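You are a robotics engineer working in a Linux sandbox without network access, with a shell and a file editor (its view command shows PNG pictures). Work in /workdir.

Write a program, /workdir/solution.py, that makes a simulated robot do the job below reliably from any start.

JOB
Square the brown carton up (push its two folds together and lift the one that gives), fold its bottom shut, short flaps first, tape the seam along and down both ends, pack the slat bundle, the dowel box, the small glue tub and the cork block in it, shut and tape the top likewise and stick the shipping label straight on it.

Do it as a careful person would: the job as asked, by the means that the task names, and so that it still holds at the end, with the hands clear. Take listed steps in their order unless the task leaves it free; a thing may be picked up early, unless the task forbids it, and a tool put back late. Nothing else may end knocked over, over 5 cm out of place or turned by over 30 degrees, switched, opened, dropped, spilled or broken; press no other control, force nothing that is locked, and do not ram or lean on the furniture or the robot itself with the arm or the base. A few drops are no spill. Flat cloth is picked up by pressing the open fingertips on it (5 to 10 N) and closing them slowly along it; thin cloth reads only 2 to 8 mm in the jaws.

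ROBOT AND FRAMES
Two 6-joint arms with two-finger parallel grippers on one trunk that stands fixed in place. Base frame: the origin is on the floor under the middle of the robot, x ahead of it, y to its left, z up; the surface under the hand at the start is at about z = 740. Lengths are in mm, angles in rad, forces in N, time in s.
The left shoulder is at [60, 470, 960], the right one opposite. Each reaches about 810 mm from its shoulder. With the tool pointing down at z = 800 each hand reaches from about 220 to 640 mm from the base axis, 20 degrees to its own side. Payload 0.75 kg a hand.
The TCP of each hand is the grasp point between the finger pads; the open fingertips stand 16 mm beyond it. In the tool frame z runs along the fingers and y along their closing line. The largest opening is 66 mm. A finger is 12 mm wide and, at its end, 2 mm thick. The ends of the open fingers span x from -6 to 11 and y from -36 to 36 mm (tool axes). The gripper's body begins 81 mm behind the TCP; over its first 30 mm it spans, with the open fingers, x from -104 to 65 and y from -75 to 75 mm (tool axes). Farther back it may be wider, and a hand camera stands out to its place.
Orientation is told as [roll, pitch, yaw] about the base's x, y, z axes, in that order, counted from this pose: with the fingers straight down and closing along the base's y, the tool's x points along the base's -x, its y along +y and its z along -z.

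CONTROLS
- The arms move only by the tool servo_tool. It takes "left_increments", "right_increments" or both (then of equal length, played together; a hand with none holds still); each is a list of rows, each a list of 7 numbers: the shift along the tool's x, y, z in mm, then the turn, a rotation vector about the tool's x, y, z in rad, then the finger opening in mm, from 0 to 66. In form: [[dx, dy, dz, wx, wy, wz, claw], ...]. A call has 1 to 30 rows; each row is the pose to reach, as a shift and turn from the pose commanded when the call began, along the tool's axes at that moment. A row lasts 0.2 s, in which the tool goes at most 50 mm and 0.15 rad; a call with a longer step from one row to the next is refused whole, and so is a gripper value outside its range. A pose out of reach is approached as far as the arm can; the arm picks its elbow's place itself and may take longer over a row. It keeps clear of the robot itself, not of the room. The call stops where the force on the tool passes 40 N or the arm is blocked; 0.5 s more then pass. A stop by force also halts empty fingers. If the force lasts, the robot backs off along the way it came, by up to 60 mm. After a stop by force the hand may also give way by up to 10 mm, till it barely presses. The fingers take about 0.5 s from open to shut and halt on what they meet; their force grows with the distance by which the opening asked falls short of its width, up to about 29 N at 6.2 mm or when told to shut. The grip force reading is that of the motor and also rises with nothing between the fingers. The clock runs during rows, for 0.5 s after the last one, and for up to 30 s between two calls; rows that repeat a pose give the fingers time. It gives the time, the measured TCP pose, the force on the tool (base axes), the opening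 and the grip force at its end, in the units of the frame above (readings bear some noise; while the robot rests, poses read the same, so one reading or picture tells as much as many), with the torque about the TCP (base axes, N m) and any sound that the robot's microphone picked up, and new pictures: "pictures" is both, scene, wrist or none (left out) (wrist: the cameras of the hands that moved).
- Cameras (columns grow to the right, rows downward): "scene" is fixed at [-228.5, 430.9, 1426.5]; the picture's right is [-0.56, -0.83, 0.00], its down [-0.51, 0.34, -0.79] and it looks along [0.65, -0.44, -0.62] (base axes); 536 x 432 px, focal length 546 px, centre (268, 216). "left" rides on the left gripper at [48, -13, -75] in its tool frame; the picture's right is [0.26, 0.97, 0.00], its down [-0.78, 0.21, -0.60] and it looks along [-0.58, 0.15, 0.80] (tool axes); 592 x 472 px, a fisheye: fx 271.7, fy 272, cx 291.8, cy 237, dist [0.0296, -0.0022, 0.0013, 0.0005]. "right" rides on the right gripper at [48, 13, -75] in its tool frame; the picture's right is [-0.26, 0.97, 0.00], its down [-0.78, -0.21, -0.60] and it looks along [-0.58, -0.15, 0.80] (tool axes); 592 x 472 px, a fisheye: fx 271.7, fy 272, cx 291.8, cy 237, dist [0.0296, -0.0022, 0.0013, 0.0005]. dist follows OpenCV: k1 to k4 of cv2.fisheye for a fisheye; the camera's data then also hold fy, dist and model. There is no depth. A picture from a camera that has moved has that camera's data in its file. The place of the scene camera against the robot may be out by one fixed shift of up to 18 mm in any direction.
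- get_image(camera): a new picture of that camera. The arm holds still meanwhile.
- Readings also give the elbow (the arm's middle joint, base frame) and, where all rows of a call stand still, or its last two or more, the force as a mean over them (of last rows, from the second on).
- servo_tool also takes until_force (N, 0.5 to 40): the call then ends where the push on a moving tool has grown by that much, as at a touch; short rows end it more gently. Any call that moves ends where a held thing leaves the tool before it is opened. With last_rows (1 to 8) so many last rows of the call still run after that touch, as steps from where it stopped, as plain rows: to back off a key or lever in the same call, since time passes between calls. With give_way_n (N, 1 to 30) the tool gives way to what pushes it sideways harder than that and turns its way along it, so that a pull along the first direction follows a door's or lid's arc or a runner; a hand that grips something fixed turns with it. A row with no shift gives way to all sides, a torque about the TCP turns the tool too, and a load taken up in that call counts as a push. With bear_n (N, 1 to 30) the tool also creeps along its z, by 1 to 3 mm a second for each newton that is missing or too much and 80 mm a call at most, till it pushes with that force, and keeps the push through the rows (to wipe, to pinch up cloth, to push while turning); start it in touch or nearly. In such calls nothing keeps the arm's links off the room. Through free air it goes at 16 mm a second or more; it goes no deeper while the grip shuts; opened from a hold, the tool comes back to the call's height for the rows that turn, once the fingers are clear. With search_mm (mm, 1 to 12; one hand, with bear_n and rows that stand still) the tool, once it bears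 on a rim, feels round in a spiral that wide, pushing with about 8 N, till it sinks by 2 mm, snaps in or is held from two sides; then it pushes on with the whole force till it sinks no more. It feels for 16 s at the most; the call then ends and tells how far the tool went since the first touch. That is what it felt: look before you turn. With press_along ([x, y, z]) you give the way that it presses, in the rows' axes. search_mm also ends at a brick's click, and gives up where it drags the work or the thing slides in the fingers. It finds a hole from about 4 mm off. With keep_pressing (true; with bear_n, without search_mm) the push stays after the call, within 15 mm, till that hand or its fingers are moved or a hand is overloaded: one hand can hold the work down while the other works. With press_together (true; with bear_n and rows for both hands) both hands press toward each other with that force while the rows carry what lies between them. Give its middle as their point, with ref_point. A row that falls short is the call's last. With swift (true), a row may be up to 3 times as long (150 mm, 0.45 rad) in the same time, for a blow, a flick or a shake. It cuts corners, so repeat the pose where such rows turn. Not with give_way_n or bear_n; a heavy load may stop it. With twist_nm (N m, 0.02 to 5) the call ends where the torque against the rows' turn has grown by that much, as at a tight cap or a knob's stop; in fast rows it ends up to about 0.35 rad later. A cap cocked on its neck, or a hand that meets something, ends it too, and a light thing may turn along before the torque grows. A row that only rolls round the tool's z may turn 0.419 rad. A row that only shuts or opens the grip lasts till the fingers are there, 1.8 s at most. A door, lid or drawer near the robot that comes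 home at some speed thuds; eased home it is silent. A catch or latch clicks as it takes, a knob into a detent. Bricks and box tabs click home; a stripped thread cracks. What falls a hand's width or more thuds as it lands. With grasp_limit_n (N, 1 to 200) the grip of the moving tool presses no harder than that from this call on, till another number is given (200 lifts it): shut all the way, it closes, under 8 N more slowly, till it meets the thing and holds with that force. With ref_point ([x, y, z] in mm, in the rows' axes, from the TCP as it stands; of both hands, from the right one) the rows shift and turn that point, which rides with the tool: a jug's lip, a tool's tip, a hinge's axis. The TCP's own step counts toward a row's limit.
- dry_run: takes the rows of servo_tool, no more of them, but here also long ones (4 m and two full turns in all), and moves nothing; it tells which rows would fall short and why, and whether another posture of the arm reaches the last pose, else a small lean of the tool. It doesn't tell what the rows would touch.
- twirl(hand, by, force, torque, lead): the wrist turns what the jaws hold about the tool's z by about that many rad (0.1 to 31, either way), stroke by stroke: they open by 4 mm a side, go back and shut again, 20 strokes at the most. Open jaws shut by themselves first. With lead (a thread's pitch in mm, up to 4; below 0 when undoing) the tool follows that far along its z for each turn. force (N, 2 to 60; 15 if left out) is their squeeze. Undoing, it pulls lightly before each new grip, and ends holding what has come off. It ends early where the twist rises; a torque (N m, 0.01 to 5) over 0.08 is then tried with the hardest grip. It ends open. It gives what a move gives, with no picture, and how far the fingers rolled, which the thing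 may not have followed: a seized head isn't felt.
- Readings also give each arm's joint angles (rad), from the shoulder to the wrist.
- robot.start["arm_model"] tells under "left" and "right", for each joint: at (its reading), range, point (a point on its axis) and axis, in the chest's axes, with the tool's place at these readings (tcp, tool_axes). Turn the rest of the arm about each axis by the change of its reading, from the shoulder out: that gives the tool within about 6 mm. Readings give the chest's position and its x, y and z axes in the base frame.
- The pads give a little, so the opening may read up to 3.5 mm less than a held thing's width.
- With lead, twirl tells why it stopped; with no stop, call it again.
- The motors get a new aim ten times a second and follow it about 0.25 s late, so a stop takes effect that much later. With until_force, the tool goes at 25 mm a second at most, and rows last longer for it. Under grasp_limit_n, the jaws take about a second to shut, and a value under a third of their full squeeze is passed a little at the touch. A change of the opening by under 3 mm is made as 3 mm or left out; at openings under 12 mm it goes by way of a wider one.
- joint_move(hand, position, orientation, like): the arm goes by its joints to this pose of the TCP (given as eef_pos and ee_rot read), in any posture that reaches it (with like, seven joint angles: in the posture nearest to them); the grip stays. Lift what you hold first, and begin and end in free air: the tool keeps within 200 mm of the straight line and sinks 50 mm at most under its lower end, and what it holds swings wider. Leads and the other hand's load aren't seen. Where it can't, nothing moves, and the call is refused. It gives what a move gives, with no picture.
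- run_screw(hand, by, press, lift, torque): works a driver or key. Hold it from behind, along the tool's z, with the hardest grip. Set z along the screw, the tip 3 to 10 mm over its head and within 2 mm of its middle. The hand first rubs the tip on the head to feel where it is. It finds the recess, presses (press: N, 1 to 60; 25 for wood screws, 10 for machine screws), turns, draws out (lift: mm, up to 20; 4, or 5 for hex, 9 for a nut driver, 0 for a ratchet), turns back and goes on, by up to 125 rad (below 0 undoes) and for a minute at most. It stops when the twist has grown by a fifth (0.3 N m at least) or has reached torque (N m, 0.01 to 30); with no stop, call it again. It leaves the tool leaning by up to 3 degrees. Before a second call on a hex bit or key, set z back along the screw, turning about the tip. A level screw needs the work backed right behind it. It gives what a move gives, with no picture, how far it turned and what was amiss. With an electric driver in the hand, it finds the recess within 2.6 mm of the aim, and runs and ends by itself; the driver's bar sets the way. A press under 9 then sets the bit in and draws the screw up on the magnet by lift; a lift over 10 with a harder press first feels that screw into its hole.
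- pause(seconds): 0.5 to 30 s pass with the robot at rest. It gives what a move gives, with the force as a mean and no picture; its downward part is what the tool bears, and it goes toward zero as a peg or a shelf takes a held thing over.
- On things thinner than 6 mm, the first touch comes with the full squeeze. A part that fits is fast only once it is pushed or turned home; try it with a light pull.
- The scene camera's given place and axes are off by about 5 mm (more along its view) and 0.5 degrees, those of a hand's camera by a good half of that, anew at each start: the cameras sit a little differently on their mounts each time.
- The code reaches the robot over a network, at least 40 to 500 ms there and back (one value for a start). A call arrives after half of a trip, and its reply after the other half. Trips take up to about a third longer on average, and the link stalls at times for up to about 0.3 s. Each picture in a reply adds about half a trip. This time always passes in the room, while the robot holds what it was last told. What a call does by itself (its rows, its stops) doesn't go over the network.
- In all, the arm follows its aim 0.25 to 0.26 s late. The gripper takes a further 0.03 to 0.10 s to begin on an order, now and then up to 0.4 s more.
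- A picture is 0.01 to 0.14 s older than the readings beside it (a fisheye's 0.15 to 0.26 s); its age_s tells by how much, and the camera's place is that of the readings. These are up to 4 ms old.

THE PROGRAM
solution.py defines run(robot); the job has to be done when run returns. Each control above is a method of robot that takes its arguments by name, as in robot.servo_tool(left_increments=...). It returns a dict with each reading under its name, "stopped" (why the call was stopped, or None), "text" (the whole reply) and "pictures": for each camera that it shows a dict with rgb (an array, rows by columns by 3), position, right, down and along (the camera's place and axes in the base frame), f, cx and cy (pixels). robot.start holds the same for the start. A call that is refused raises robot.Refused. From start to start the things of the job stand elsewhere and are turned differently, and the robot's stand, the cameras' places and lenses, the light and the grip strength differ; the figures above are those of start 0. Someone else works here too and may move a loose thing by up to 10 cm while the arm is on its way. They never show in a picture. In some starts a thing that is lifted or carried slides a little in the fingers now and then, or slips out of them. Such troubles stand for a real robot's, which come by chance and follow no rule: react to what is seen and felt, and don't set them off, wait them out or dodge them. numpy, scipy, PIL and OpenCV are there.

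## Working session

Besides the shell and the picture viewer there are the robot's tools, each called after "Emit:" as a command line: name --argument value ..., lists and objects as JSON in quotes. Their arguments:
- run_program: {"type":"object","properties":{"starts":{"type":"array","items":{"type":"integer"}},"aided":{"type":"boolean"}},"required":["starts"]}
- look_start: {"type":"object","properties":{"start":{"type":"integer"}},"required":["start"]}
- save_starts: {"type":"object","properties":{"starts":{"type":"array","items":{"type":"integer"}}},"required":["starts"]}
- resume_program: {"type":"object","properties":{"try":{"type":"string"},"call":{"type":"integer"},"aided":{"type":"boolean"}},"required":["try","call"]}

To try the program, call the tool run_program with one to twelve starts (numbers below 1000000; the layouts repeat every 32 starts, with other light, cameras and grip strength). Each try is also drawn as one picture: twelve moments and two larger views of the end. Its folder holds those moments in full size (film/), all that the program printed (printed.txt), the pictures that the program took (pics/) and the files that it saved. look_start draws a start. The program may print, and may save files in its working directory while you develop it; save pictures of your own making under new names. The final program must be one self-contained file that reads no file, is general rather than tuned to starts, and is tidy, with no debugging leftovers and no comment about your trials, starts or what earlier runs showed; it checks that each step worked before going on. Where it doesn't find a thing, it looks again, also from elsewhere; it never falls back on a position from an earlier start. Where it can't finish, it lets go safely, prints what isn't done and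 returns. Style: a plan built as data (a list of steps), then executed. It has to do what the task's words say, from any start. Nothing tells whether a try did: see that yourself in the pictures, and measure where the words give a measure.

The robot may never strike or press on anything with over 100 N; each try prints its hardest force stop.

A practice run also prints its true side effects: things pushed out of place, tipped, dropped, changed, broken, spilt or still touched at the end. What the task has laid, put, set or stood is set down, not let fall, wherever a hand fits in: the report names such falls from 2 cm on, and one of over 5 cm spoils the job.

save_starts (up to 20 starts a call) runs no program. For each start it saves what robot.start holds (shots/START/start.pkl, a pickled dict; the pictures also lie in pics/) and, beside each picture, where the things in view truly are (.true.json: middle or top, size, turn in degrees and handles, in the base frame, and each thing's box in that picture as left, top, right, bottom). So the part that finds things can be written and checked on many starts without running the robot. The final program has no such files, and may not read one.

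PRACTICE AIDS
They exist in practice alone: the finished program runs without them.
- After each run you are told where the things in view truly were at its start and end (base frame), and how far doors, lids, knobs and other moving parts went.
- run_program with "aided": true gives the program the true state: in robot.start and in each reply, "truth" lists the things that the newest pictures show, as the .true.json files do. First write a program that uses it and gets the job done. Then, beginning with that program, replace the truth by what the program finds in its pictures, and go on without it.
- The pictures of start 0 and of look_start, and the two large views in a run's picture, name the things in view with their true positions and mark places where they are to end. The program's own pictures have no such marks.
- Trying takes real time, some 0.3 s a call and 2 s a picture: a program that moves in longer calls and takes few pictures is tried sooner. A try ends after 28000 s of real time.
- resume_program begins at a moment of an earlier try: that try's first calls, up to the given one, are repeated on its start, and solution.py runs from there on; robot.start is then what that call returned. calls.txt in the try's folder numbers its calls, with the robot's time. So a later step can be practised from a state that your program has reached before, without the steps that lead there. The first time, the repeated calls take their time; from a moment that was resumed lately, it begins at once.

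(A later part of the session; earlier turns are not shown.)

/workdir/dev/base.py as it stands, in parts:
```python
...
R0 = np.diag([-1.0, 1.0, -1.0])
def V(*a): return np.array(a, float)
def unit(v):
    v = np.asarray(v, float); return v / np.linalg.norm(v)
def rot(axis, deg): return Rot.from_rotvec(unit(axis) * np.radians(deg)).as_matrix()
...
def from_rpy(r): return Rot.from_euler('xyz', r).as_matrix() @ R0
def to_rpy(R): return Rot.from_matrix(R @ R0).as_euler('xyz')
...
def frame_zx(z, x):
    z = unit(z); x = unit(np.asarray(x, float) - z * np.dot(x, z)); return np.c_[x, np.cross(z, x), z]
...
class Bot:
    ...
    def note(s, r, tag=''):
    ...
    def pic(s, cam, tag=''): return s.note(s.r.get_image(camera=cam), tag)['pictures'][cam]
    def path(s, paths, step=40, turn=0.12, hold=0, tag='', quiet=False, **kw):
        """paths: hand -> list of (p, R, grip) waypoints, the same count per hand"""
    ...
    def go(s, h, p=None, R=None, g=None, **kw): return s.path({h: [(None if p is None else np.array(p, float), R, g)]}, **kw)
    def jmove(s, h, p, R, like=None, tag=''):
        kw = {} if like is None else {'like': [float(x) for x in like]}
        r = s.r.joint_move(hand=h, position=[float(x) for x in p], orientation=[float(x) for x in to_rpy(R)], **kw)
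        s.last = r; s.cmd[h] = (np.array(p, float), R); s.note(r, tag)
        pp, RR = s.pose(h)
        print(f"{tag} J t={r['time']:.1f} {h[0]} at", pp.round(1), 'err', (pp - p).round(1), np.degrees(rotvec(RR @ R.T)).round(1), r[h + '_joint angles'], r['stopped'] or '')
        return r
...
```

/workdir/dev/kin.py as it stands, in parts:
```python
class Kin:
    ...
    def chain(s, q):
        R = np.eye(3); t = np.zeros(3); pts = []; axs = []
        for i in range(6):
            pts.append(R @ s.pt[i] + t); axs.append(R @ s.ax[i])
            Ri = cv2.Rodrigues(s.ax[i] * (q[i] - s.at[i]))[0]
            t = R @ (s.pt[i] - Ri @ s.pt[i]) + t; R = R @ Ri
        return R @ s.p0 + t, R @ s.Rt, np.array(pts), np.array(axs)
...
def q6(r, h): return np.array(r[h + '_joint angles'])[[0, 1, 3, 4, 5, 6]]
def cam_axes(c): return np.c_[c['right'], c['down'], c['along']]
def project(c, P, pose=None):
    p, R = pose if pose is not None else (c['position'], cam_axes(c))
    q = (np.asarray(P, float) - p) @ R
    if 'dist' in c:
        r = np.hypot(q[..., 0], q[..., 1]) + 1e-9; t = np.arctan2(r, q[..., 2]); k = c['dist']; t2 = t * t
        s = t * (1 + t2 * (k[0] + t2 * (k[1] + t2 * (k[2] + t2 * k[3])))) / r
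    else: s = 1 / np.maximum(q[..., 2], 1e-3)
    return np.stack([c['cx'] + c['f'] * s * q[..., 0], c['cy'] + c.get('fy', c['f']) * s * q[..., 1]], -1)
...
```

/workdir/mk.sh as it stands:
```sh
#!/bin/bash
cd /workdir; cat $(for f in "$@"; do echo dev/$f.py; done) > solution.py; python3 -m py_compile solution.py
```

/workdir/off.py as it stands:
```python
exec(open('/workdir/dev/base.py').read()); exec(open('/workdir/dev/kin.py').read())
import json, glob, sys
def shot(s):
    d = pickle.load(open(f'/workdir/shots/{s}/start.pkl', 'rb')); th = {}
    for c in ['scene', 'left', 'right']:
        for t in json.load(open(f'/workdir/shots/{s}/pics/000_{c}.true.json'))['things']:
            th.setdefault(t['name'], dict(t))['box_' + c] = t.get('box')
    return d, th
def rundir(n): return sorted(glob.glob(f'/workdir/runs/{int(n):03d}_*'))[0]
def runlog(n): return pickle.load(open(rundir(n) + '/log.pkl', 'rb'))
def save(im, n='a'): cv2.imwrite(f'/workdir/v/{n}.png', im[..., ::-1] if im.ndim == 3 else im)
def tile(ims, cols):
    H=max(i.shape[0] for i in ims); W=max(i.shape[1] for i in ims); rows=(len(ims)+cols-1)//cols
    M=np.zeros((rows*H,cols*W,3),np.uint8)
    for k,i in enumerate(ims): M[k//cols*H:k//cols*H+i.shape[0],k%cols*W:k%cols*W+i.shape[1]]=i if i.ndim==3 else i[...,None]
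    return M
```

View /workdir/v/a.png

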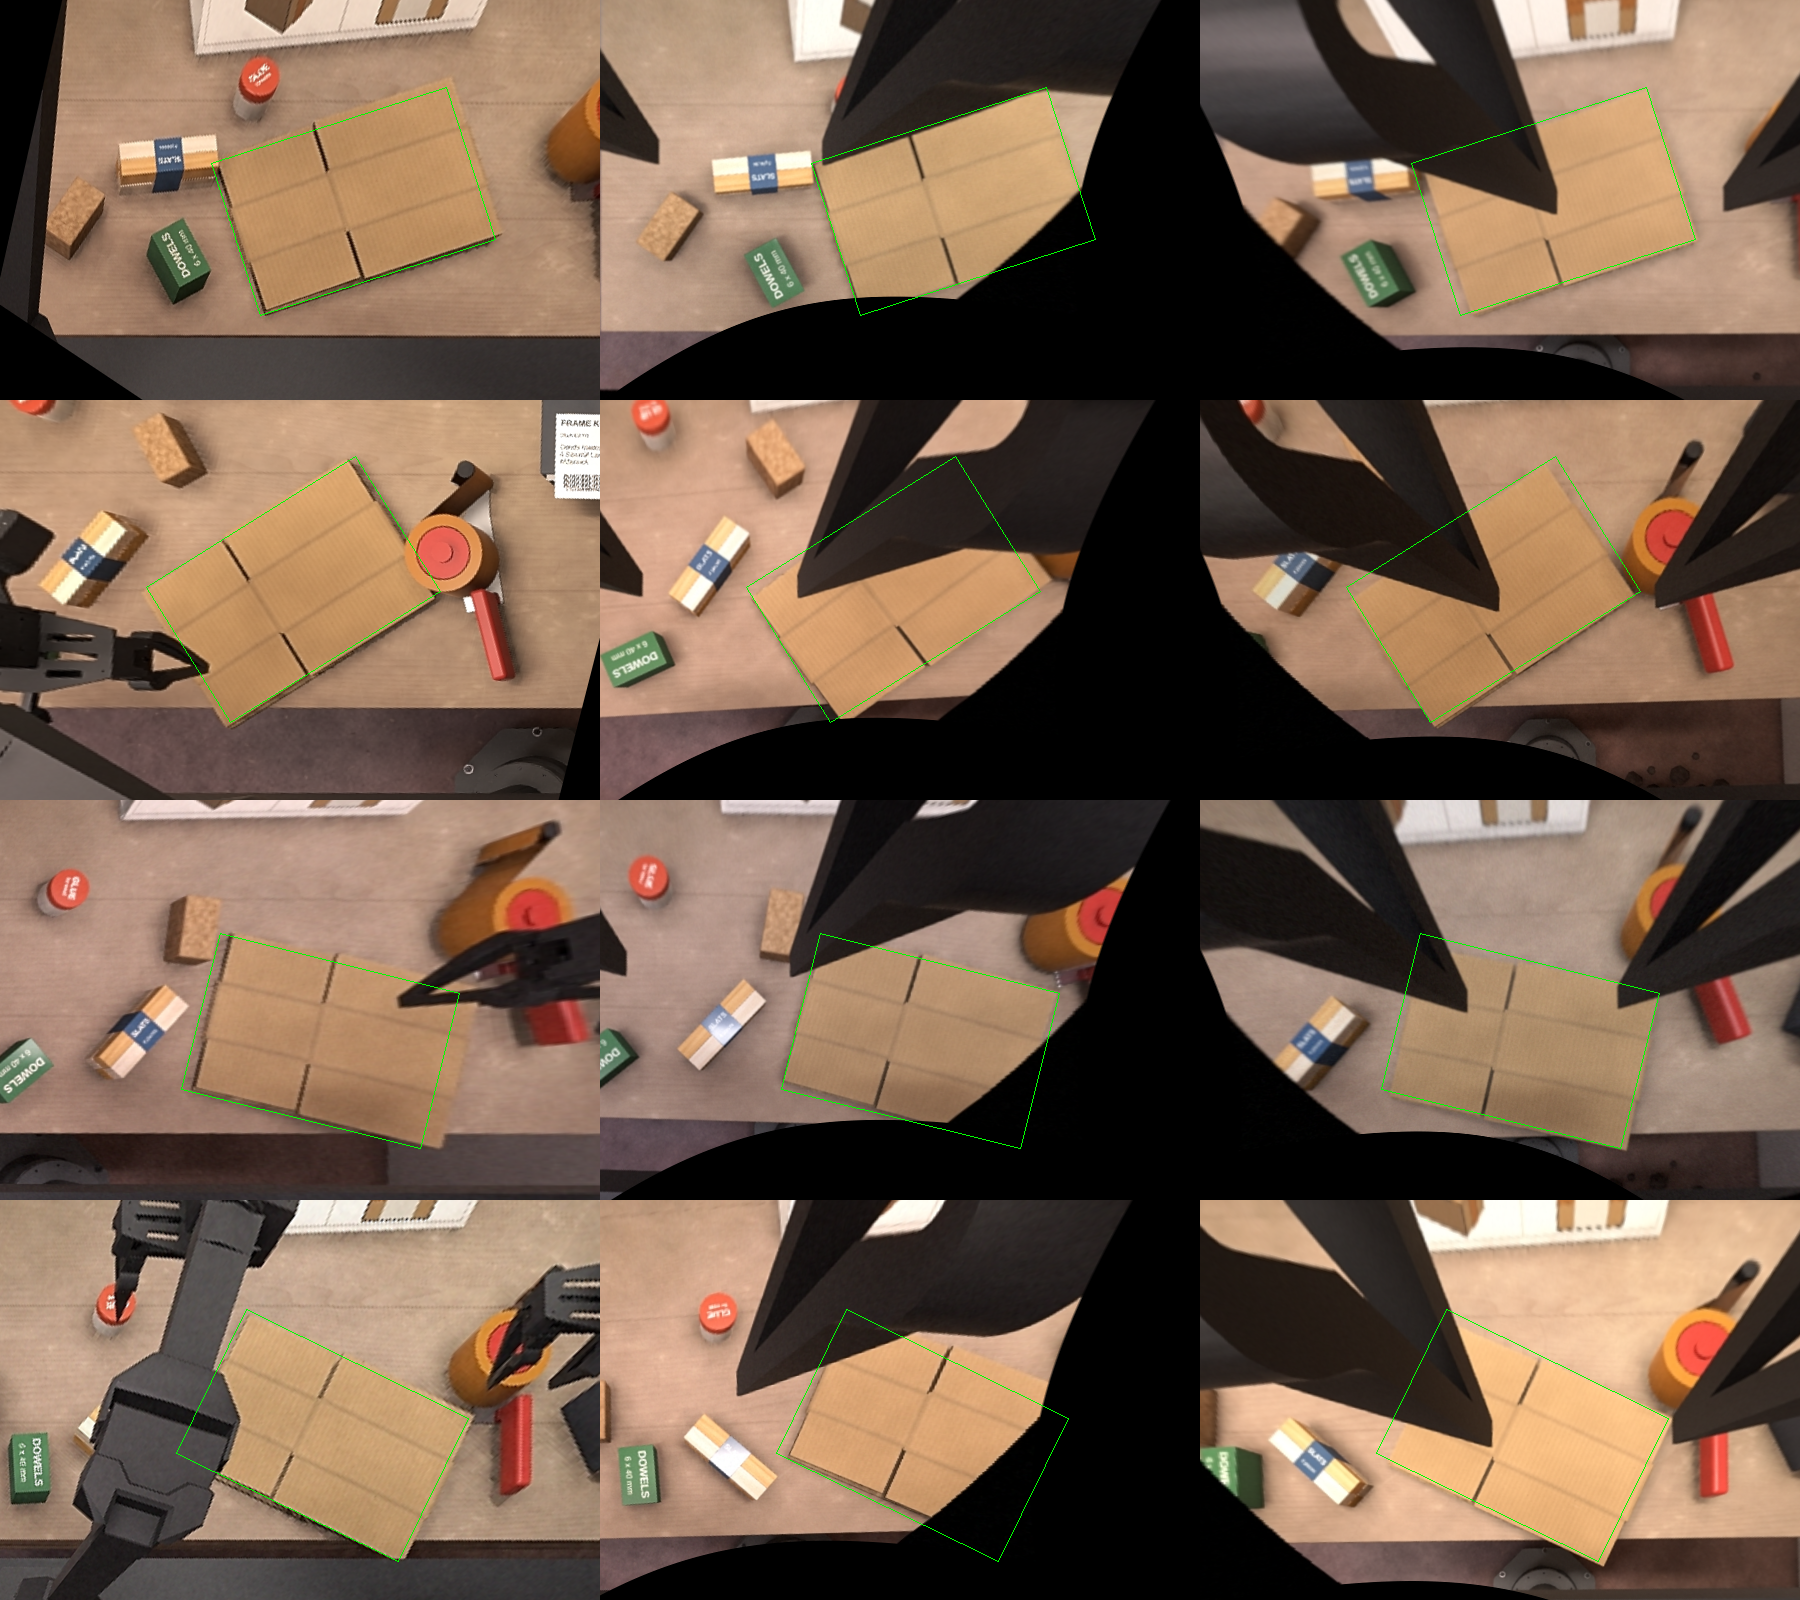

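```bash
cd /workdir; rm -f v/a.png; python3 -c "
from off import *
L=runlog(4); ims=[]
for tag,r,c in L:
    if 'left_eef_pos' in r: last=r
    if tag.startswith('y'):
        cam=r['pictures']['right']; p=V(*last['left_eef_pos']); R=from_rpy(last['left_ee_rot'])
        ax=0 if tag.startswith('y0') else 1
        u=np.arange(-140,140,.5); w=np.arange(-230,40,.5)
        P=p+u[None,:,None]*R[:,ax]+w[:,None,None]*R[:,2]
        uv=project(cam,P).astype(np.float32)
        im=cv2.remap(cam['rgb'],uv[...,0],uv[...,1],cv2.INTER_CUBIC); im=np.uint8(255*(im/255.)**.55)
        for k in range(-120,140,20):
            x=int((k+140)*2); im[::4,x]=(0,255,0); cv2.putText(im,str(k),(x-10,535),0,.35,(255,255,0))
        for k in range(-220,40,20):
            y=int((k+230)*2); im[y,::4]=(0,255,0); cv2.putText(im,str(k),(0,y),0,.35,(255,255,0))
        ims.append(im)
print(r.keys(), r['text'])
ims.append(cam['rgb'][:,16:576])
save(tile(ims,3))
"
```

```text
dict_keys(['stopped', 'text', 'taken', 'pictures']) taken
```

View /workdir/v/a.png

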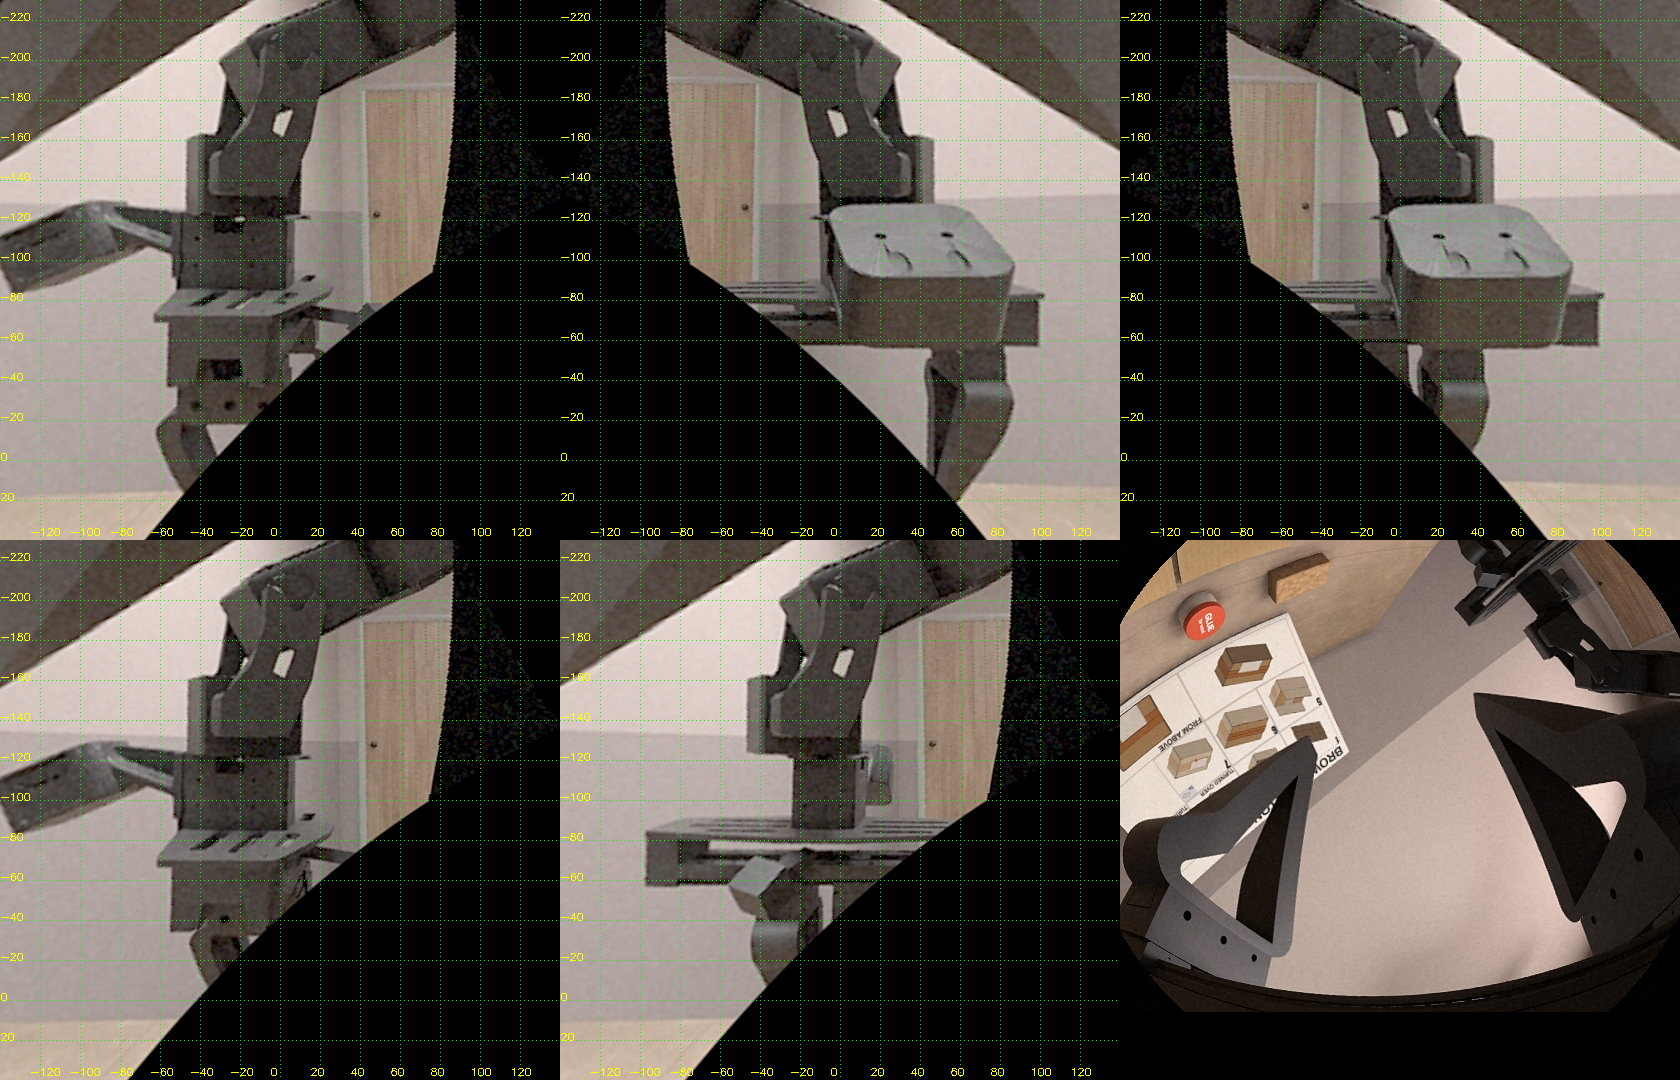

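```bash
cd /workdir; cat >> dev/kin.py <<'EOF'
def wrap(a): return (a + np.pi) % (2 * np.pi) - np.pi
def ik_all(K, p, R):
    if not hasattr(K, 'S'):
        tcp, _, pts, axs = K.chain(np.zeros(6))
        K.S = pts[1]; u = pts[2] - pts[1]; K.a = np.hypot(u[0], u[2]); K.al = np.arctan2(u[0], u[2])
        K.b = pts[4][2] - pts[2][2]; K.c = tcp[2] - pts[4][2]; K.sg = np.sign(axs.sum(1))
    w = p - R[:, 2] * K.c - K.S
    q0 = np.arctan2(w[1], w[0]); d = np.linalg.norm(w)
    ce = (d * d - K.a ** 2 - K.b ** 2) / (2 * K.a * K.b)
    if abs(ce) > 1: return []
    e = np.arccos(ce)
    up = np.arctan2(np.hypot(w[0], w[1]), w[2]) - np.arctan2(K.b * np.sin(e), K.a + K.b * ce)
    q1 = up - K.al; q2 = e + K.al
    c0, s0, c1, s1 = np.cos(q0), np.sin(q0), np.cos(q1 + q2), np.sin(q1 + q2)
    M = np.array([[c0 * c1, -s0, c0 * s1], [s0 * c1, c0, s0 * s1], [-s1, 0, c1]]).T @ R
    q4 = np.arccos(np.clip(M[2, 2], -1, 1)); q3 = np.arctan2(M[1, 2], M[0, 2]); q5 = np.arctan2(M[2, 1], -M[2, 0])
    out = [np.array([q0, q1, q2, q3, q4, q5]) * K.sg, np.array([q0, q1, q2, wrap(q3 + np.pi), -q4, wrap(q5 + np.pi)]) * K.sg]
    return [q for q in out if np.all(q > K.lim[:, 0]) and np.all(q < K.lim[:, 1])]
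def q7(q): return [q[0], q[1], 0.0, *q[2:]]
EOF
cat > dev/e3.py <<'EOF'
def run(robot):
    b = Bot(robot)
    K = {h: Kin(robot.start['arm_model'][h]) for h in ('left', 'right')}
    rng = np.random.default_rng(1)
    try:
        t = b.truth['brown carton back wall']; c = V(*t['centre']); c = c + unit(c - V(*t['pivot'])) * 75
        home = {'left': V(330, 430, 1020), 'right': V(330, -430, 1020)}
        if abs(c[1]) < 2:
            b.go('left', V(400, 250, 900), R0, tag='l', quiet=True)
            b.go('right', V(400, 70, 990), frame_zx(V(0, 1, 0), V(0, 0, -1)) , tag='r', quiet=True)
            for yaw, g in [(0, 0), (90, 0), (90, 66)]:
                b.go('left', V(400, 250, 940), rot(Z, yaw) @ R0, g, tag='l', hold=3, quiet=True)
                b.pic('right', f'y{yaw}g{g}')
        b.path({h: [(home[h], R0, 66)] for h in home}, quiet=True)
        for h, s in (('left', 1), ('right', -1)):
            poses = []
            while len(poses) < 26:
                el = np.radians(rng.uniform(30, 85)); az = s * np.radians(rng.uniform(80, 190))
                d = V(np.cos(el) * np.cos(az), np.cos(el) * np.sin(az), np.sin(el))
                roll = rng.uniform(-180, 180)
                R = frame_zx(-d, V(-1, 0, 0)) @ rot(Z, roll) @ rot(Y, 15)
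                p = c + d * rng.uniform(330, 420) - R @ V(48, -13 * s, -75)
                qs = [q for q in ik_all(K[h], p, R) if abs(q[5]) < 2.8 and abs(q[3]) < 2 and q[2] > .7 and q[2] < 2.7 and q[4] < 2]
                if qs and p[2] > 900: poses.append((p, R, qs[0]))
            for p, R, q in poses:
                try:
                    r = b.r.joint_move(hand=h, position=list(map(float, p)), orientation=list(map(float, to_rpy(R))), like=list(map(float, q7(q))))
                    b.note(r, 'j'); b.note(b.r.pause(seconds=0.5), 'p'); b.pic(h, 'cal')
                except robot.Refused as e: print(e)
            b.jmove(h, home[h], R0, like=q7(ik_all(K[h], home[h], R0)[0]))
        b.pic('scene', 'scene')
    finally:
        b.save()
EOF
./mk.sh base kin e3
```

```text
(no output)
```

Emit:
run_program --starts '[15,24]' --aided true

```text
start 15: the program ran to its end; ended at 207 s after 168 calls; force stops 0; side effects: none; picture: runs/005_start15/film.png
truly, at the start (base frame, mm): brown carton middle [433.0, 75.0, 742.0], turned -90.0 degrees; slat bundle middle [451.0, 364.0, 755.0], turned -178.0 degrees; brown carton inside top [393.0, 75.0, 818.0], turned -90.0 degrees; dowel box middle [431.0, 476.0, 757.0], turned 71.0 degrees; small glue tub middle [609.0, 54.0, 757.0], turned 3.0 degrees; cork block middle [610.0, 206.0, 754.0], turned 98.0 degrees; shipping label middle [493.0, -445.0, 815.0], turned -90.0 degrees; brown carton back bottom flap middle [349.0, -75.0, 751.0], turned to 0.0 degrees (shut 90.0, open 0.0); brown carton back wall middle [433.0, -75.0, 751.0], turned to 178.0 degrees (shut 90.0, open 0.0); brown carton left wall middle [433.0, 110.0, 748.0], turned to 2.0 degrees (shut 90.0, open 0.0);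 brown carton left top flap middle [513.0, 110.0, 748.0], turned to 0.0 degrees (shut 90.0, open 0.0); brown carton left bottom flap middle [353.0, 110.0, 748.0], turned to 0.0 degrees (shut 90.0, open 0.0); brown carton front bottom flap middle [349.0, 75.0, 742.0], turned to 0.0 degrees (shut 90.0, open 0.0); brown carton back top flap middle [517.0, -75.0, 751.0], turned to 0.0 degrees (shut 90.0, open 0.0); brown carton front top flap middle [517.0, 75.0, 742.0], turned to 0.0 degrees (shut 90.0, open 0.0); red tape gun middle [462.0, -291.0, 769.0], turned 10.0 degrees
truly, at the end (base frame, mm): brown carton middle [433.0, 75.0, 742.0], turned -90.0 degrees; slat bundle middle [451.0, 364.0, 755.0], turned -178.0 degrees; brown carton inside top [393.0, 75.0, 818.0], turned -90.0 degrees; dowel box middle [431.0, 476.0, 757.0], turned 71.0 degrees; small glue tub middle [609.0, 54.0, 757.0], turned 3.0 degrees; cork block middle [610.0, 206.0, 754.0], turned 98.0 degrees; shipping label middle [493.0, -445.0, 815.0], turned -90.0 degrees; label feeder middle [519.0, -445.0, 777.0], turned -90.0 degrees; red tape gun middle [462.0, -291.0, 769.0], turned 10.0 degrees; brown carton left bottom flap middle [353.0, 110.0, 748.0], turned to 0.0 degrees (shut 90.0, open 0.0); brown carton right bottom flap middle [353.0, -110.0, 744.0], turned to -0.0 degrees (shut 90.0, open 0.0); brown carton left wall middle [433.0, 110.0, 748.0], turned to 2.0 degrees (shut 90.0, open 0.0); brown carton right wall middle [433.0, -110.0, 744.0], turned to 2.0 degrees (shut 90.0, open 0.0); brown carton back bottom flap middle [349.0, -75.0, 751.0], turned to 0.0 degrees (shut 90.0, open 0.0); brown carton front bottom flap middle [349.0, 75.0, 742.0], turned to 0.0 degrees (shut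 90.0, open 0.0)
truly, parts that move: brown carton back bottom flap turns from 90 (shut) to 0 (open) degrees: 0 at the start, 0 to 0 on the way, 0 at the end; brown carton back wall turns from 90 (shut) to 0 (open) degrees: 178 at the start, 178 to 178 on the way, 178 at the end; brown carton left wall turns from 90 (shut) to 0 (open) degrees: 2 at the start, 2 to 2 on the way, 2 at the end; brown carton left top flap turns from 90 (shut) to 0 (open) degrees: 0 at the start, 0 to 0 on the way, 0 at the end; brown carton left bottom flap turns from 90 (shut) to 0 (open) degrees: 0 at the start, 0 to 0 on the way, 0 at the end; brown carton front bottom flap turns from 90 (shut) to 0 (open) degrees: 0 at the start, 0 to 0 on the way, 0 at the end; brown carton back top flap turns from 90 (shut) to 0 (open) degrees: 0 at the start, 0 to 0 on the way, 0 at the end; brown carton front top flap turns from 90 (shut) to 0 (open) degrees: 0 at the start, 0 to 0 on the way, 0 at the end
 J t=111.2 l at [ 331.   428.6 1015.5] err [ 1.  -1.4 -4.5] [ 0.3  0.7 -0.8] [0.154, -0.258, 0.0, 1.997, -0.003, 1.417, 0.138] 
 J t=206.9 r at [ 330.6 -428.  1015.2] err [ 0.6  2.  -4.8] [-0.2  1.   0.7] [0.154, -0.255, 0.0, 1.995, 0.0, 1.421, 0.141]

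start 24: the program ran to its end; ended at 243 s after 160 calls; force stops 0; side effects: none; picture: runs/005_start24/film.png
truly, at the start (base frame, mm): brown carton middle [433.0, 25.0, 742.0], turned -90.0 degrees; slat bundle middle [621.0, 138.0, 755.0], turned 64.0 degrees; brown carton inside top [393.0, 25.0, 818.0], turned -90.0 degrees; dowel box middle [471.0, 353.0, 757.0], turned 27.0 degrees; small glue tub middle [347.0, 415.0, 757.0], turned 179.0 degrees; cork block middle [629.0, 287.0, 754.0], turned -11.0 degrees; shipping label middle [493.0, -495.0, 815.0], turned -90.0 degrees; brown carton back bottom flap middle [349.0, -125.0, 751.0], turned to 0.0 degrees (shut 90.0, open 0.0); brown carton back wall middle [433.0, -125.0, 751.0], turned to 178.0 degrees (shut 90.0, open 0.0); brown carton front bottom flap middle [349.0, 25.0, 742.0], turned to 0.0 degrees (shut 90.0, open 0.0); brown carton left bottom flap middle [353.0, 60.0, 748.0], turned to 0.0 degrees (shut 90.0, open 0.0); brown carton back top flap middle [517.0, -125.0, 751.0], turned to 0.0 degrees (shut 90.0, open 0.0); brown carton left wall middle [433.0, 60.0, 748.0], turned to 2.0 degrees (shut 90.0, open 0.0); brown carton front top flap middle [517.0, 25.0, 742.0], turned to 0.0 degrees (shut 90.0, open 0.0); brown carton left top flap middle [513.0, 60.0, 748.0], turned to 0.0 degrees (shut 90.0, open 0.0); red tape gun middle [462.0, -341.0, 769.0], turned 10.0 degrees
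truly, at the end (base frame, mm): brown carton middle [433.0, 25.0, 742.0], turned -90.0 degrees; slat bundle middle [621.0, 138.0, 755.0], turned 64.0 degrees; brown carton inside top [393.0, 25.0, 818.0], turned -90.0 degrees; dowel box middle [471.0, 353.0, 757.0], turned 27.0 degrees; small glue tub middle [347.0, 415.0, 757.0], turned 179.0 degrees; cork block middle [629.0, 287.0, 754.0], turned -11.0 degrees; shipping label middle [493.0, -495.0, 815.0], turned -90.0 degrees; red tape gun middle [462.0, -341.0, 769.0], turned 10.0 degrees; label feeder middle [519.0, -495.0, 777.0], turned -90.0 degrees; brown carton right bottom flap middle [353.0, -160.0, 744.0], turned to -0.0 degrees (shut 90.0, open 0.0); brown carton right wall middle [433.0, -160.0, 744.0], turned to 2.0 degrees (shut 90.0, open 0.0); brown carton back bottom flap middle [349.0, -125.0, 751.0], turned to 0.0 degrees (shut 90.0, open 0.0); brown carton back wall middle [433.0, -125.0, 751.0], turned to 178.0 degrees (shut 90.0, open 0.0); brown carton back top flap middle [517.0, -125.0, 751.0], turned to 0.0 degrees (shut 90.0, open 0.0)
truly, parts that move: brown carton back bottom flap turns from 90 (shut) to 0 (open) degrees: 0 at the start, 0 to 0 on the way, 0 at the end; brown carton back wall turns from 90 (shut) to 0 (open) degrees: 178 at the start, 178 to 178 on the way, 178 at the end; brown carton front bottom flap turns from 90 (shut) to 0 (open) degrees: 0 at the start, 0 to 0 on the way, 0 at the end; brown carton left bottom flap turns from 90 (shut) to 0 (open) degrees: 0 at the start, 0 to 0 on the way, 0 at the end; brown carton back top flap turns from 90 (shut) to 0 (open) degrees: 0 at the start, 0 to 0 on the way, 0 at the end; brown carton left wall turns from 90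 (shut) to 0 (open) degrees: 2 at the start, 2 to 2 on the way, 2 at the end; brown carton front top flap turns from 90 (shut) to 0 (open) degrees: 0 at the start, 0 to 0 on the way, 0 at the end; brown carton left top flap turns from 90 (shut) to 0 (open) degrees: 0 at the start, 0 to 0 on the way, 0 at the end
 J t=125.3 l at [ 330.6  428.9 1015.3] err [ 0.6 -1.1 -4.7] [ 0.3  0.9 -0.8] [0.152, -0.257, 0.0, 1.995, -0.002, 1.421, 0.138] 
 J t=241.9 r at [ 330.6 -427.8 1015.3] err [ 0.6  2.2 -4.7] [ 0.   1.  -0.2] [0.154, -0.255, 0.0, 1.995, 0.002, 1.421, 0.155]
```

```bash
cd /workdir; rm -f v/a.png; sed -i 's|^def rundir(n).*|def rundir(n, s="*"): return sorted(glob.glob(f"/workdir/runs/{int(n):03d}_start{s}") or glob.glob(f"/workdir/runs/{int(n):03d}_*"))[0]|; s|^def runlog(n).*|def runlog(n, s="*"): return pickle.load(open(rundir(n, s) + "/log.pkl", "rb"))|' off.py; python3 -c "
from off import *
L=runlog(5,15); ims=[]
for tag,r,c in L:
    if 'left_eef_pos' in r: last=r
    if tag.startswith('y'):
        cam=r['pictures']['right']; p=V(*last['left_eef_pos']); R=from_rpy(last['left_ee_rot'])
        ax=0 if tag.startswith('y0') else 1
        u=np.arange(-140,120,.5); w=np.arange(-170,60,.5)
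        P=p+u[None,:,None]*R[:,ax]+w[:,None,None]*R[:,2]
        uv=project(cam,P).astype(np.float32)
        im=cv2.remap(cam['rgb'],uv[...,0],uv[...,1],cv2.INTER_CUBIC); im=np.uint8(255*(im/255.)**.55)
        for k in range(-120,120,20):
            x=int((k+140)*2); im[::4,x]=(0,255,0); cv2.putText(im,str(k),(x-10,455),0,.35,(0,0,255))
        for k in range(-160,60,20):
            y=int((k+170)*2); im[y,::4]=(0,255,0); cv2.putText(im,str(k),(0,y),0,.35,(0,0,255))
        ims.append(im)
cs=[list(r['pictures'].values())[0] for tag,r,c in L if tag=='cal']
ims+=[c['rgb'][:300,36:556] for c in cs[:3]]
save(tile(ims,3)[:760])
"
```

```text
(no output)
```

View /workdir/v/a.png

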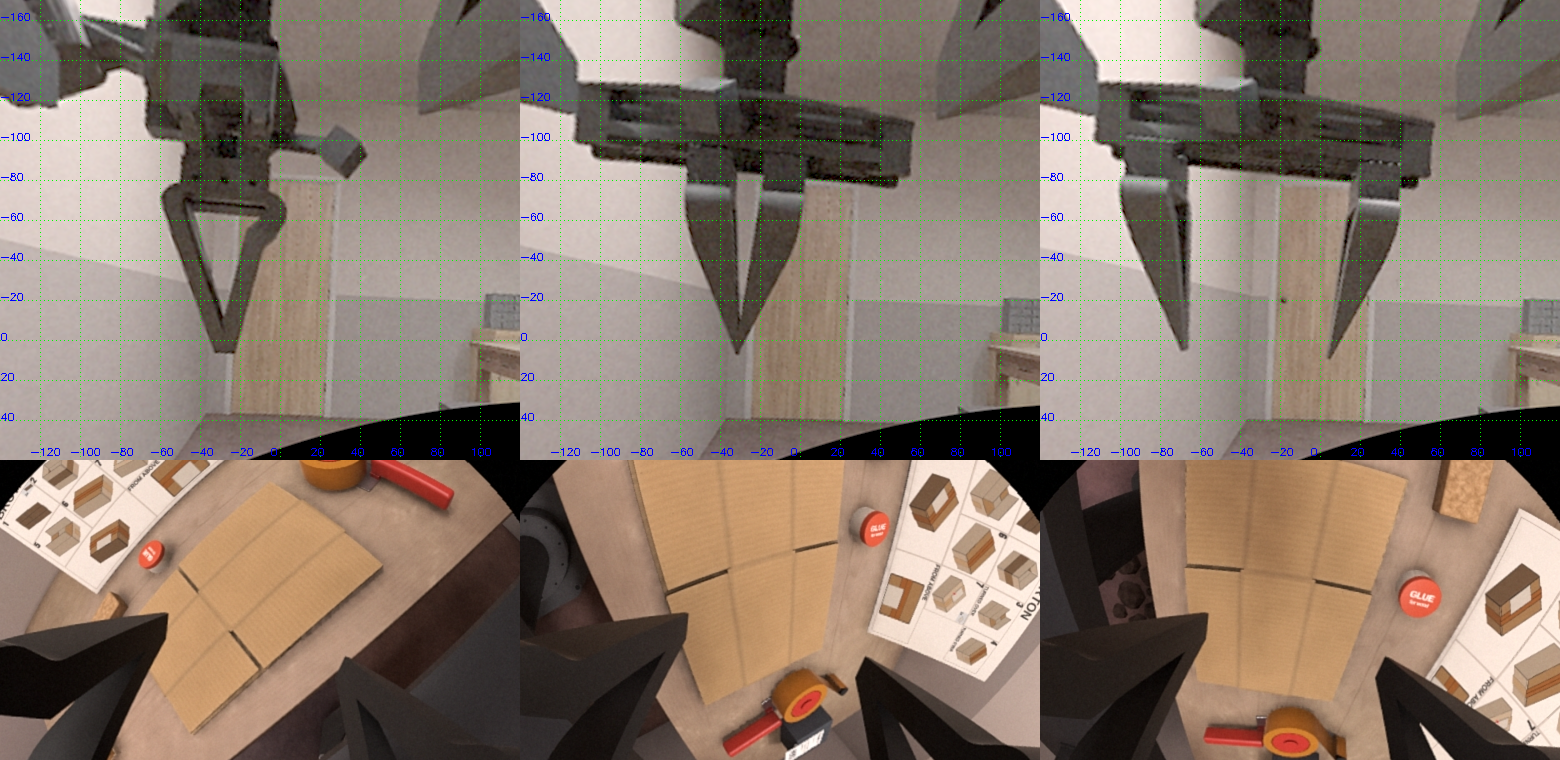

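```bash
cd /workdir
cat > cal1.py <<'EOF'
from off import *
from scipy.optimize import least_squares
def bil(im, uv):
    sh = uv.shape[:-1]; u = uv.reshape(1, -1, 2).astype(np.float32) if uv.ndim != 3 else uv.astype(np.float32)
    return cv2.remap(im, u[..., 0], u[..., 1], cv2.INTER_LINEAR, borderValue=0).reshape(sh + im.shape[2:])
def views(n, s):
    L = runlog(n, s); out = []
    for tag, r, c in L:
        if 'left_eef_pos' in r: last = r
        if tag == 'cal':
            h = list(r['pictures'])[0]; out.append((h, r['pictures'][h], last))
    return L, out
if __name__ == '__main__':
  sift = cv2.SIFT_create(contrastThreshold=0.01)
  for s in (15, 24):
    L, vs = views(5, s); y0 = 0 if s == 15 else -50
    res = []; ims = []
    c0 = V(433, y0, 0)
    # outline: (a, b, inward)
    E = [((-121, -183, 752), (-121, 30, 752), (1, 0, 0)), ((121, -183, 752), (121, 30, 752), (-1, 0, 0)),
         ((-121, 45, 743), (-121, 180, 743), (1, 0, 0)), ((121, 45, 743), (121, 180, 743), (-1, 0, 0)),
         ((-115, -184, 750), (115, -184, 750), (0, 1, 0)), ((-115, 184, 744), (115, 184, 744), (0, -1, 0))]
    P = np.concatenate([np.linspace(a, b, 25) for a, b, n in E]) + c0; Nn = np.concatenate([[n] * 25 for a, b, n in E]); T = np.concatenate([[unit(V(*b) - a)] * 25 for a, b, n in E])
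    for h, c, last in vs:
        im = cv2.GaussianBlur(c['rgb'].astype(np.float32), (0, 0), 1.0) + 4
        f = np.log(im[..., 1] / im[..., 2]); ok = cv2.erode((im.max(2) > 75).astype(np.float32), np.ones((3, 3)))
        p0, Rc = c['position'], Rot.from_matrix(cam_axes(c)).as_matrix()
        pose = lambda x: (p0 + x[:3], Rot.from_rotvec(x[3:] / 300).as_matrix() @ Rc)
        x = np.zeros(6)
        for rg in (35, 25, 15, 8, 5, 4):
            uv = project(c, P, pose(x)); t = project(c, P + T, pose(x)) - uv; n = np.c_[-t[:, 1], t[:, 0]]; n /= np.linalg.norm(n, axis=1)[:, None]
            n *= np.sign(((project(c, P + Nn, pose(x)) - uv) * n).sum(1))[:, None]
            d = np.arange(-rg - 4, rg + 4.1, .5); S = uv[:, None] + d[None, :, None] * n[:, None]
            F = bil(f, S); O = bil(ok, S)
            k = np.r_[-np.hanning(17)[1:9], 0, np.hanning(17)[8:16]]
            G = cv2.filter2D(F, -1, k[None]) * (cv2.erode(O, np.ones((1, 13))) > .9); G[:, :8] = 0; G[:, -8:] = 0
            j = G.argmax(1); g = G.max(1) > .25; tgt = S[np.arange(len(P)), j]
            fun = lambda x: np.r_[((project(c, P[g], pose(x)) - tgt[g]) * n[g]).sum(1), x[:3] / 8, x[3:] / 30]
            x = least_squares(fun, x, loss='cauchy', f_scale=rg / 6).x
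        e = abs(fun(x)[:-6]); res.append((h, c, last, pose(x), (e < 1).sum()))
        o = c['rgb'].copy()
        for u in project(c, P, pose(x)): cv2.circle(o, tuple(np.int32(u + .5)), 1, (0, 255, 0), -1)
        ims.append(o[:300:2, ::2])
        R = from_rpy(last[h + '_ee_rot'])
        print(s, h[0], (e < 1).sum(), x[:3].round(0), np.degrees(R.T @ x[3:] / 300).round(1), q6(last, h)) if s == 15 else 0
    pickle.dump(res, open(f'v/cal{s}.pkl', 'wb'))
    if s == 15: save(tile(ims, 7))
EOF
python3 cal1.py
```

```text
15 l 102 [-4. -8.  1.] [-0.7  1.9  3.1] [ 1.46  0.31  1.49 -0.73  1.18 -2.43]
15 l 88 [  0. -10.  -1.] [-2.  -1.5  4. ] [ 1.06 -0.02  2.05 -0.51  0.63 -0.45]
15 l 113 [ 1. -7. -4.] [-2.3  0.6  3.5] [ 0.63  0.58  0.91  0.23  1.57 -0.97]
15 l 117 [ 7. -3. -6.] [-0.9 -1.   3. ] [0.64 0.51 0.92 0.35 1.67 0.75]
15 l 74 [ 6. -6.  5.] [ 1.1 -0.8  2.3] [ 1.42  0.65  1.16 -0.64  1.44  1.4 ]
15 l 115 [ 7. -7.  0.] [-0.8 -1.2  2.6] [ 1.13  0.59  0.8  -0.24  1.75  0.42]
15 l 70 [-4. -1. -6.] [-0.5 -3.6  2.8] [ 1.55  0.45  1.48 -0.75  1.41  0.79]
15 l 116 [ 1. -7. -7.] [-2.5  0.7  3.6] [ 0.33  0.6   1.11  0.6   1.57 -0.74]
15 l 108 [-0. -6. -2.] [ 0.5 -0.2  3.9] [0.76 0.22 1.48 0.28 1.04 2.46]
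15 l 98 [ 2. -9. -2.] [-2.2  0.1  3.6] [ 0.84  0.48  1.11 -0.02  1.39 -0.79]
15 l 91 [ -5. -12.  -5.] [-3.3 -0.8  4.5] [ 0.73  0.18  1.74  0.22  0.88 -0.51]
15 l 114 [ -9.  -3. -10.] [ 0.2 -1.6  4.2] [0.28 0.38 1.7  1.02 1.19 1.27]
15 l 86 [ -8.   0. -10.] [2.3 0.6 4.6] [ 1.28 -0.16  2.61  1.09 -0.4   0.94]
15 l 111 [  3. -11.   2.] [-1.8  0.1  3.6] [ 1.07  0.26  1.41 -0.33  1.2  -1.07]
15 l 93 [-4. -6. -4.] [ 1.1 -0.6  3.7] [0.79 0.52 1.1  0.24 1.3  2.27]
15 l 70 [-6. -9. -9.] [-1.9 -3.   3. ] [ 1.36  0.42  1.54 -0.69  1.2   0.58]
15 l 97 [  2. -11.  -2.] [-1.9 -1.1  3.9] [ 0.84  0.06  1.82  0.06  0.87 -0.11]
15 l 118 [ -7. -11.   2.] [-1.2  1.   4.5] [ 0.9  -0.05  2.28 -0.01  0.09 -2.81]
15 l 114 [ -7.  -4. -10.] [-0.8 -1.4  4.6] [ 0.38 -0.03  2.37  1.46  0.76  0.46]
15 l 91 [-2. -4.  2.] [0.6 1.3 3.7] [ 1.22  0.01  1.87 -0.41  0.79  2.69]
15 l 95 [-1. -9.  1.] [-1.1  1.   4.4] [ 0.76  0.09  1.79  0.17  0.74 -2.17]
15 l 82 [-7. -1. -1.] [-3.1  2.3  3. ] [ 1.62  0.28  1.89 -1.16  1.07 -1.67]
15 l 121 [ 0. -1. -7.] [-0.6 -1.4  3.9] [0.49 0.05 1.82 0.67 1.07 0.85]
15 l 111 [ 1. -2. -5.] [-0.2 -1.2  3.8] [0.64 0.15 1.68 0.49 1.03 1.17]
15 l 110 [-1. -4. -1.] [0.5 0.5 3.8] [0.85 0.03 1.7  0.16 0.88 2.61]
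15 l 80 [ -5. -14.  -1.] [-2.4  0.1  3.1] [ 1.53  0.29  1.85 -1.12  1.06 -1.04]
15 r 108 [2. 3. 2.] [1.  0.8 0.1] [ 1.17  0.07  1.98 -0.72  0.72 -0.48]
15 r 115 [-0. -0. -6.] [ 0.3 -1.9  0. ] [ 0.78 -0.1   2.12  0.51  0.47  2.26]
15 r 90 [-1. -1. -6.] [ 0.5 -3.7  2.1] [0.85 0.55 0.97 0.15 1.48 1.48]
15 r 121 [-4. -1.  1.] [-1.1  2.7  2.2] [ 0.95  0.38  1.1  -0.17  1.4  -1.65]
15 r 90 [9. 2. 1.] [ 1.3 -2.1  1.2] [ 1.08  0.25  1.45 -0.14  1.19  1.3 ]
15 r 92 [-2. 15.  2.] [1.6 2.4 2.8] [ 1.61  0.96  0.86 -1.    1.76 -0.49]
15 r 60 [-0. 28.  9.] [2.7 0.9 1.5] [ 1.43  0.34  1.79 -0.87  1.05  0.76]
15 r 110 [-3.  0. -1.] [-3.2  0.5  0.3] [ 0.36  0.06  2.17  1.05  0.68 -2.21]
15 r 84 [1. 2. 7.] [-0.8  2.3  1.8] [ 1.53  0.5   1.34 -0.88  1.36 -1.74]
15 r 89 [ 1. -1.  5.] [-1.2  1.6  1. ] [ 1.28  0.41  1.5  -0.67  1.02 -1.95]
15 r 106 [ 1. 11.  2.] [ 0.2 -0.  -0.8] [ 0.97 -0.21  2.51 -1.63  0.19  0.27]
15 r 96 [-3.  3. -1.] [0.3 2.3 0. ] [ 0.63  0.13  1.9   0.45  0.73 -0.89]
15 r 83 [ 0. -0. -6.] [ 0.9 -3.1  1. ] [0.85 0.34 1.42 0.17 1.11 1.45]
15 r 94 [3. 5. 5.] [1.8 0.9 1.3] [ 1.36  0.35  1.55 -0.73  1.2  -0.36]
15 r 110 [-4. -2. -1.] [-3.   1.6  1.1] [ 0.27  0.31  1.88  0.94  0.95 -2.06]
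15 r 73 [4. 5. 2.] [ 2.5 -0.3  2.2] [ 1.27  0.76  0.83 -0.52  1.65  0.17]
15 r 102 [-1.  1.  3.] [-0.2  2.6  1.9] [ 1.    0.46  1.13 -0.23  1.34 -1.23]
15 r 74 [-1. 15.  2.] [ 3.3 -1.9  1.6] [ 1.29  0.52  1.25 -0.49  1.35  0.94]
15 r 115 [ 1.  3. -7.] [ 3.2 -1.7  2.1] [0.32 0.37 1.58 0.84 1.28 0.81]
15 r 67 [ 4.  1. 12.] [1.1 3.3 0.9] [ 1.8   0.36  2.18 -1.48  1.13 -1.55]
15 r 103 [1. 3. 5.] [1.  1.9 1.9] [ 1.2   0.58  1.09 -0.49  1.41 -0.78]
15 r 72 [-13.   2. -10.] [-4.6 -3.2  0.6] [ 1.65  0.46  1.56 -0.85  1.25  2.72]
15 r 85 [2. 3. 5.] [2.2 0.8 1.1] [ 1.49  0.45  1.66 -1.02  1.16 -0.59]
15 r 95 [3. 2. 0.] [ 1.7  0.4 -0.3] [ 0.87 -0.15  2.31  0.42  0.33  0.94]
15 r 96 [-2.  4. -3.] [ 0.9  2.2 -0. ] [ 1.33  0.02  2.12 -1.11  0.71 -1.08]
15 r 123 [ 3.  3. -1.] [2.7 0.9 2.8] [0.65 0.4  1.09 0.27 1.57 0.01]
```

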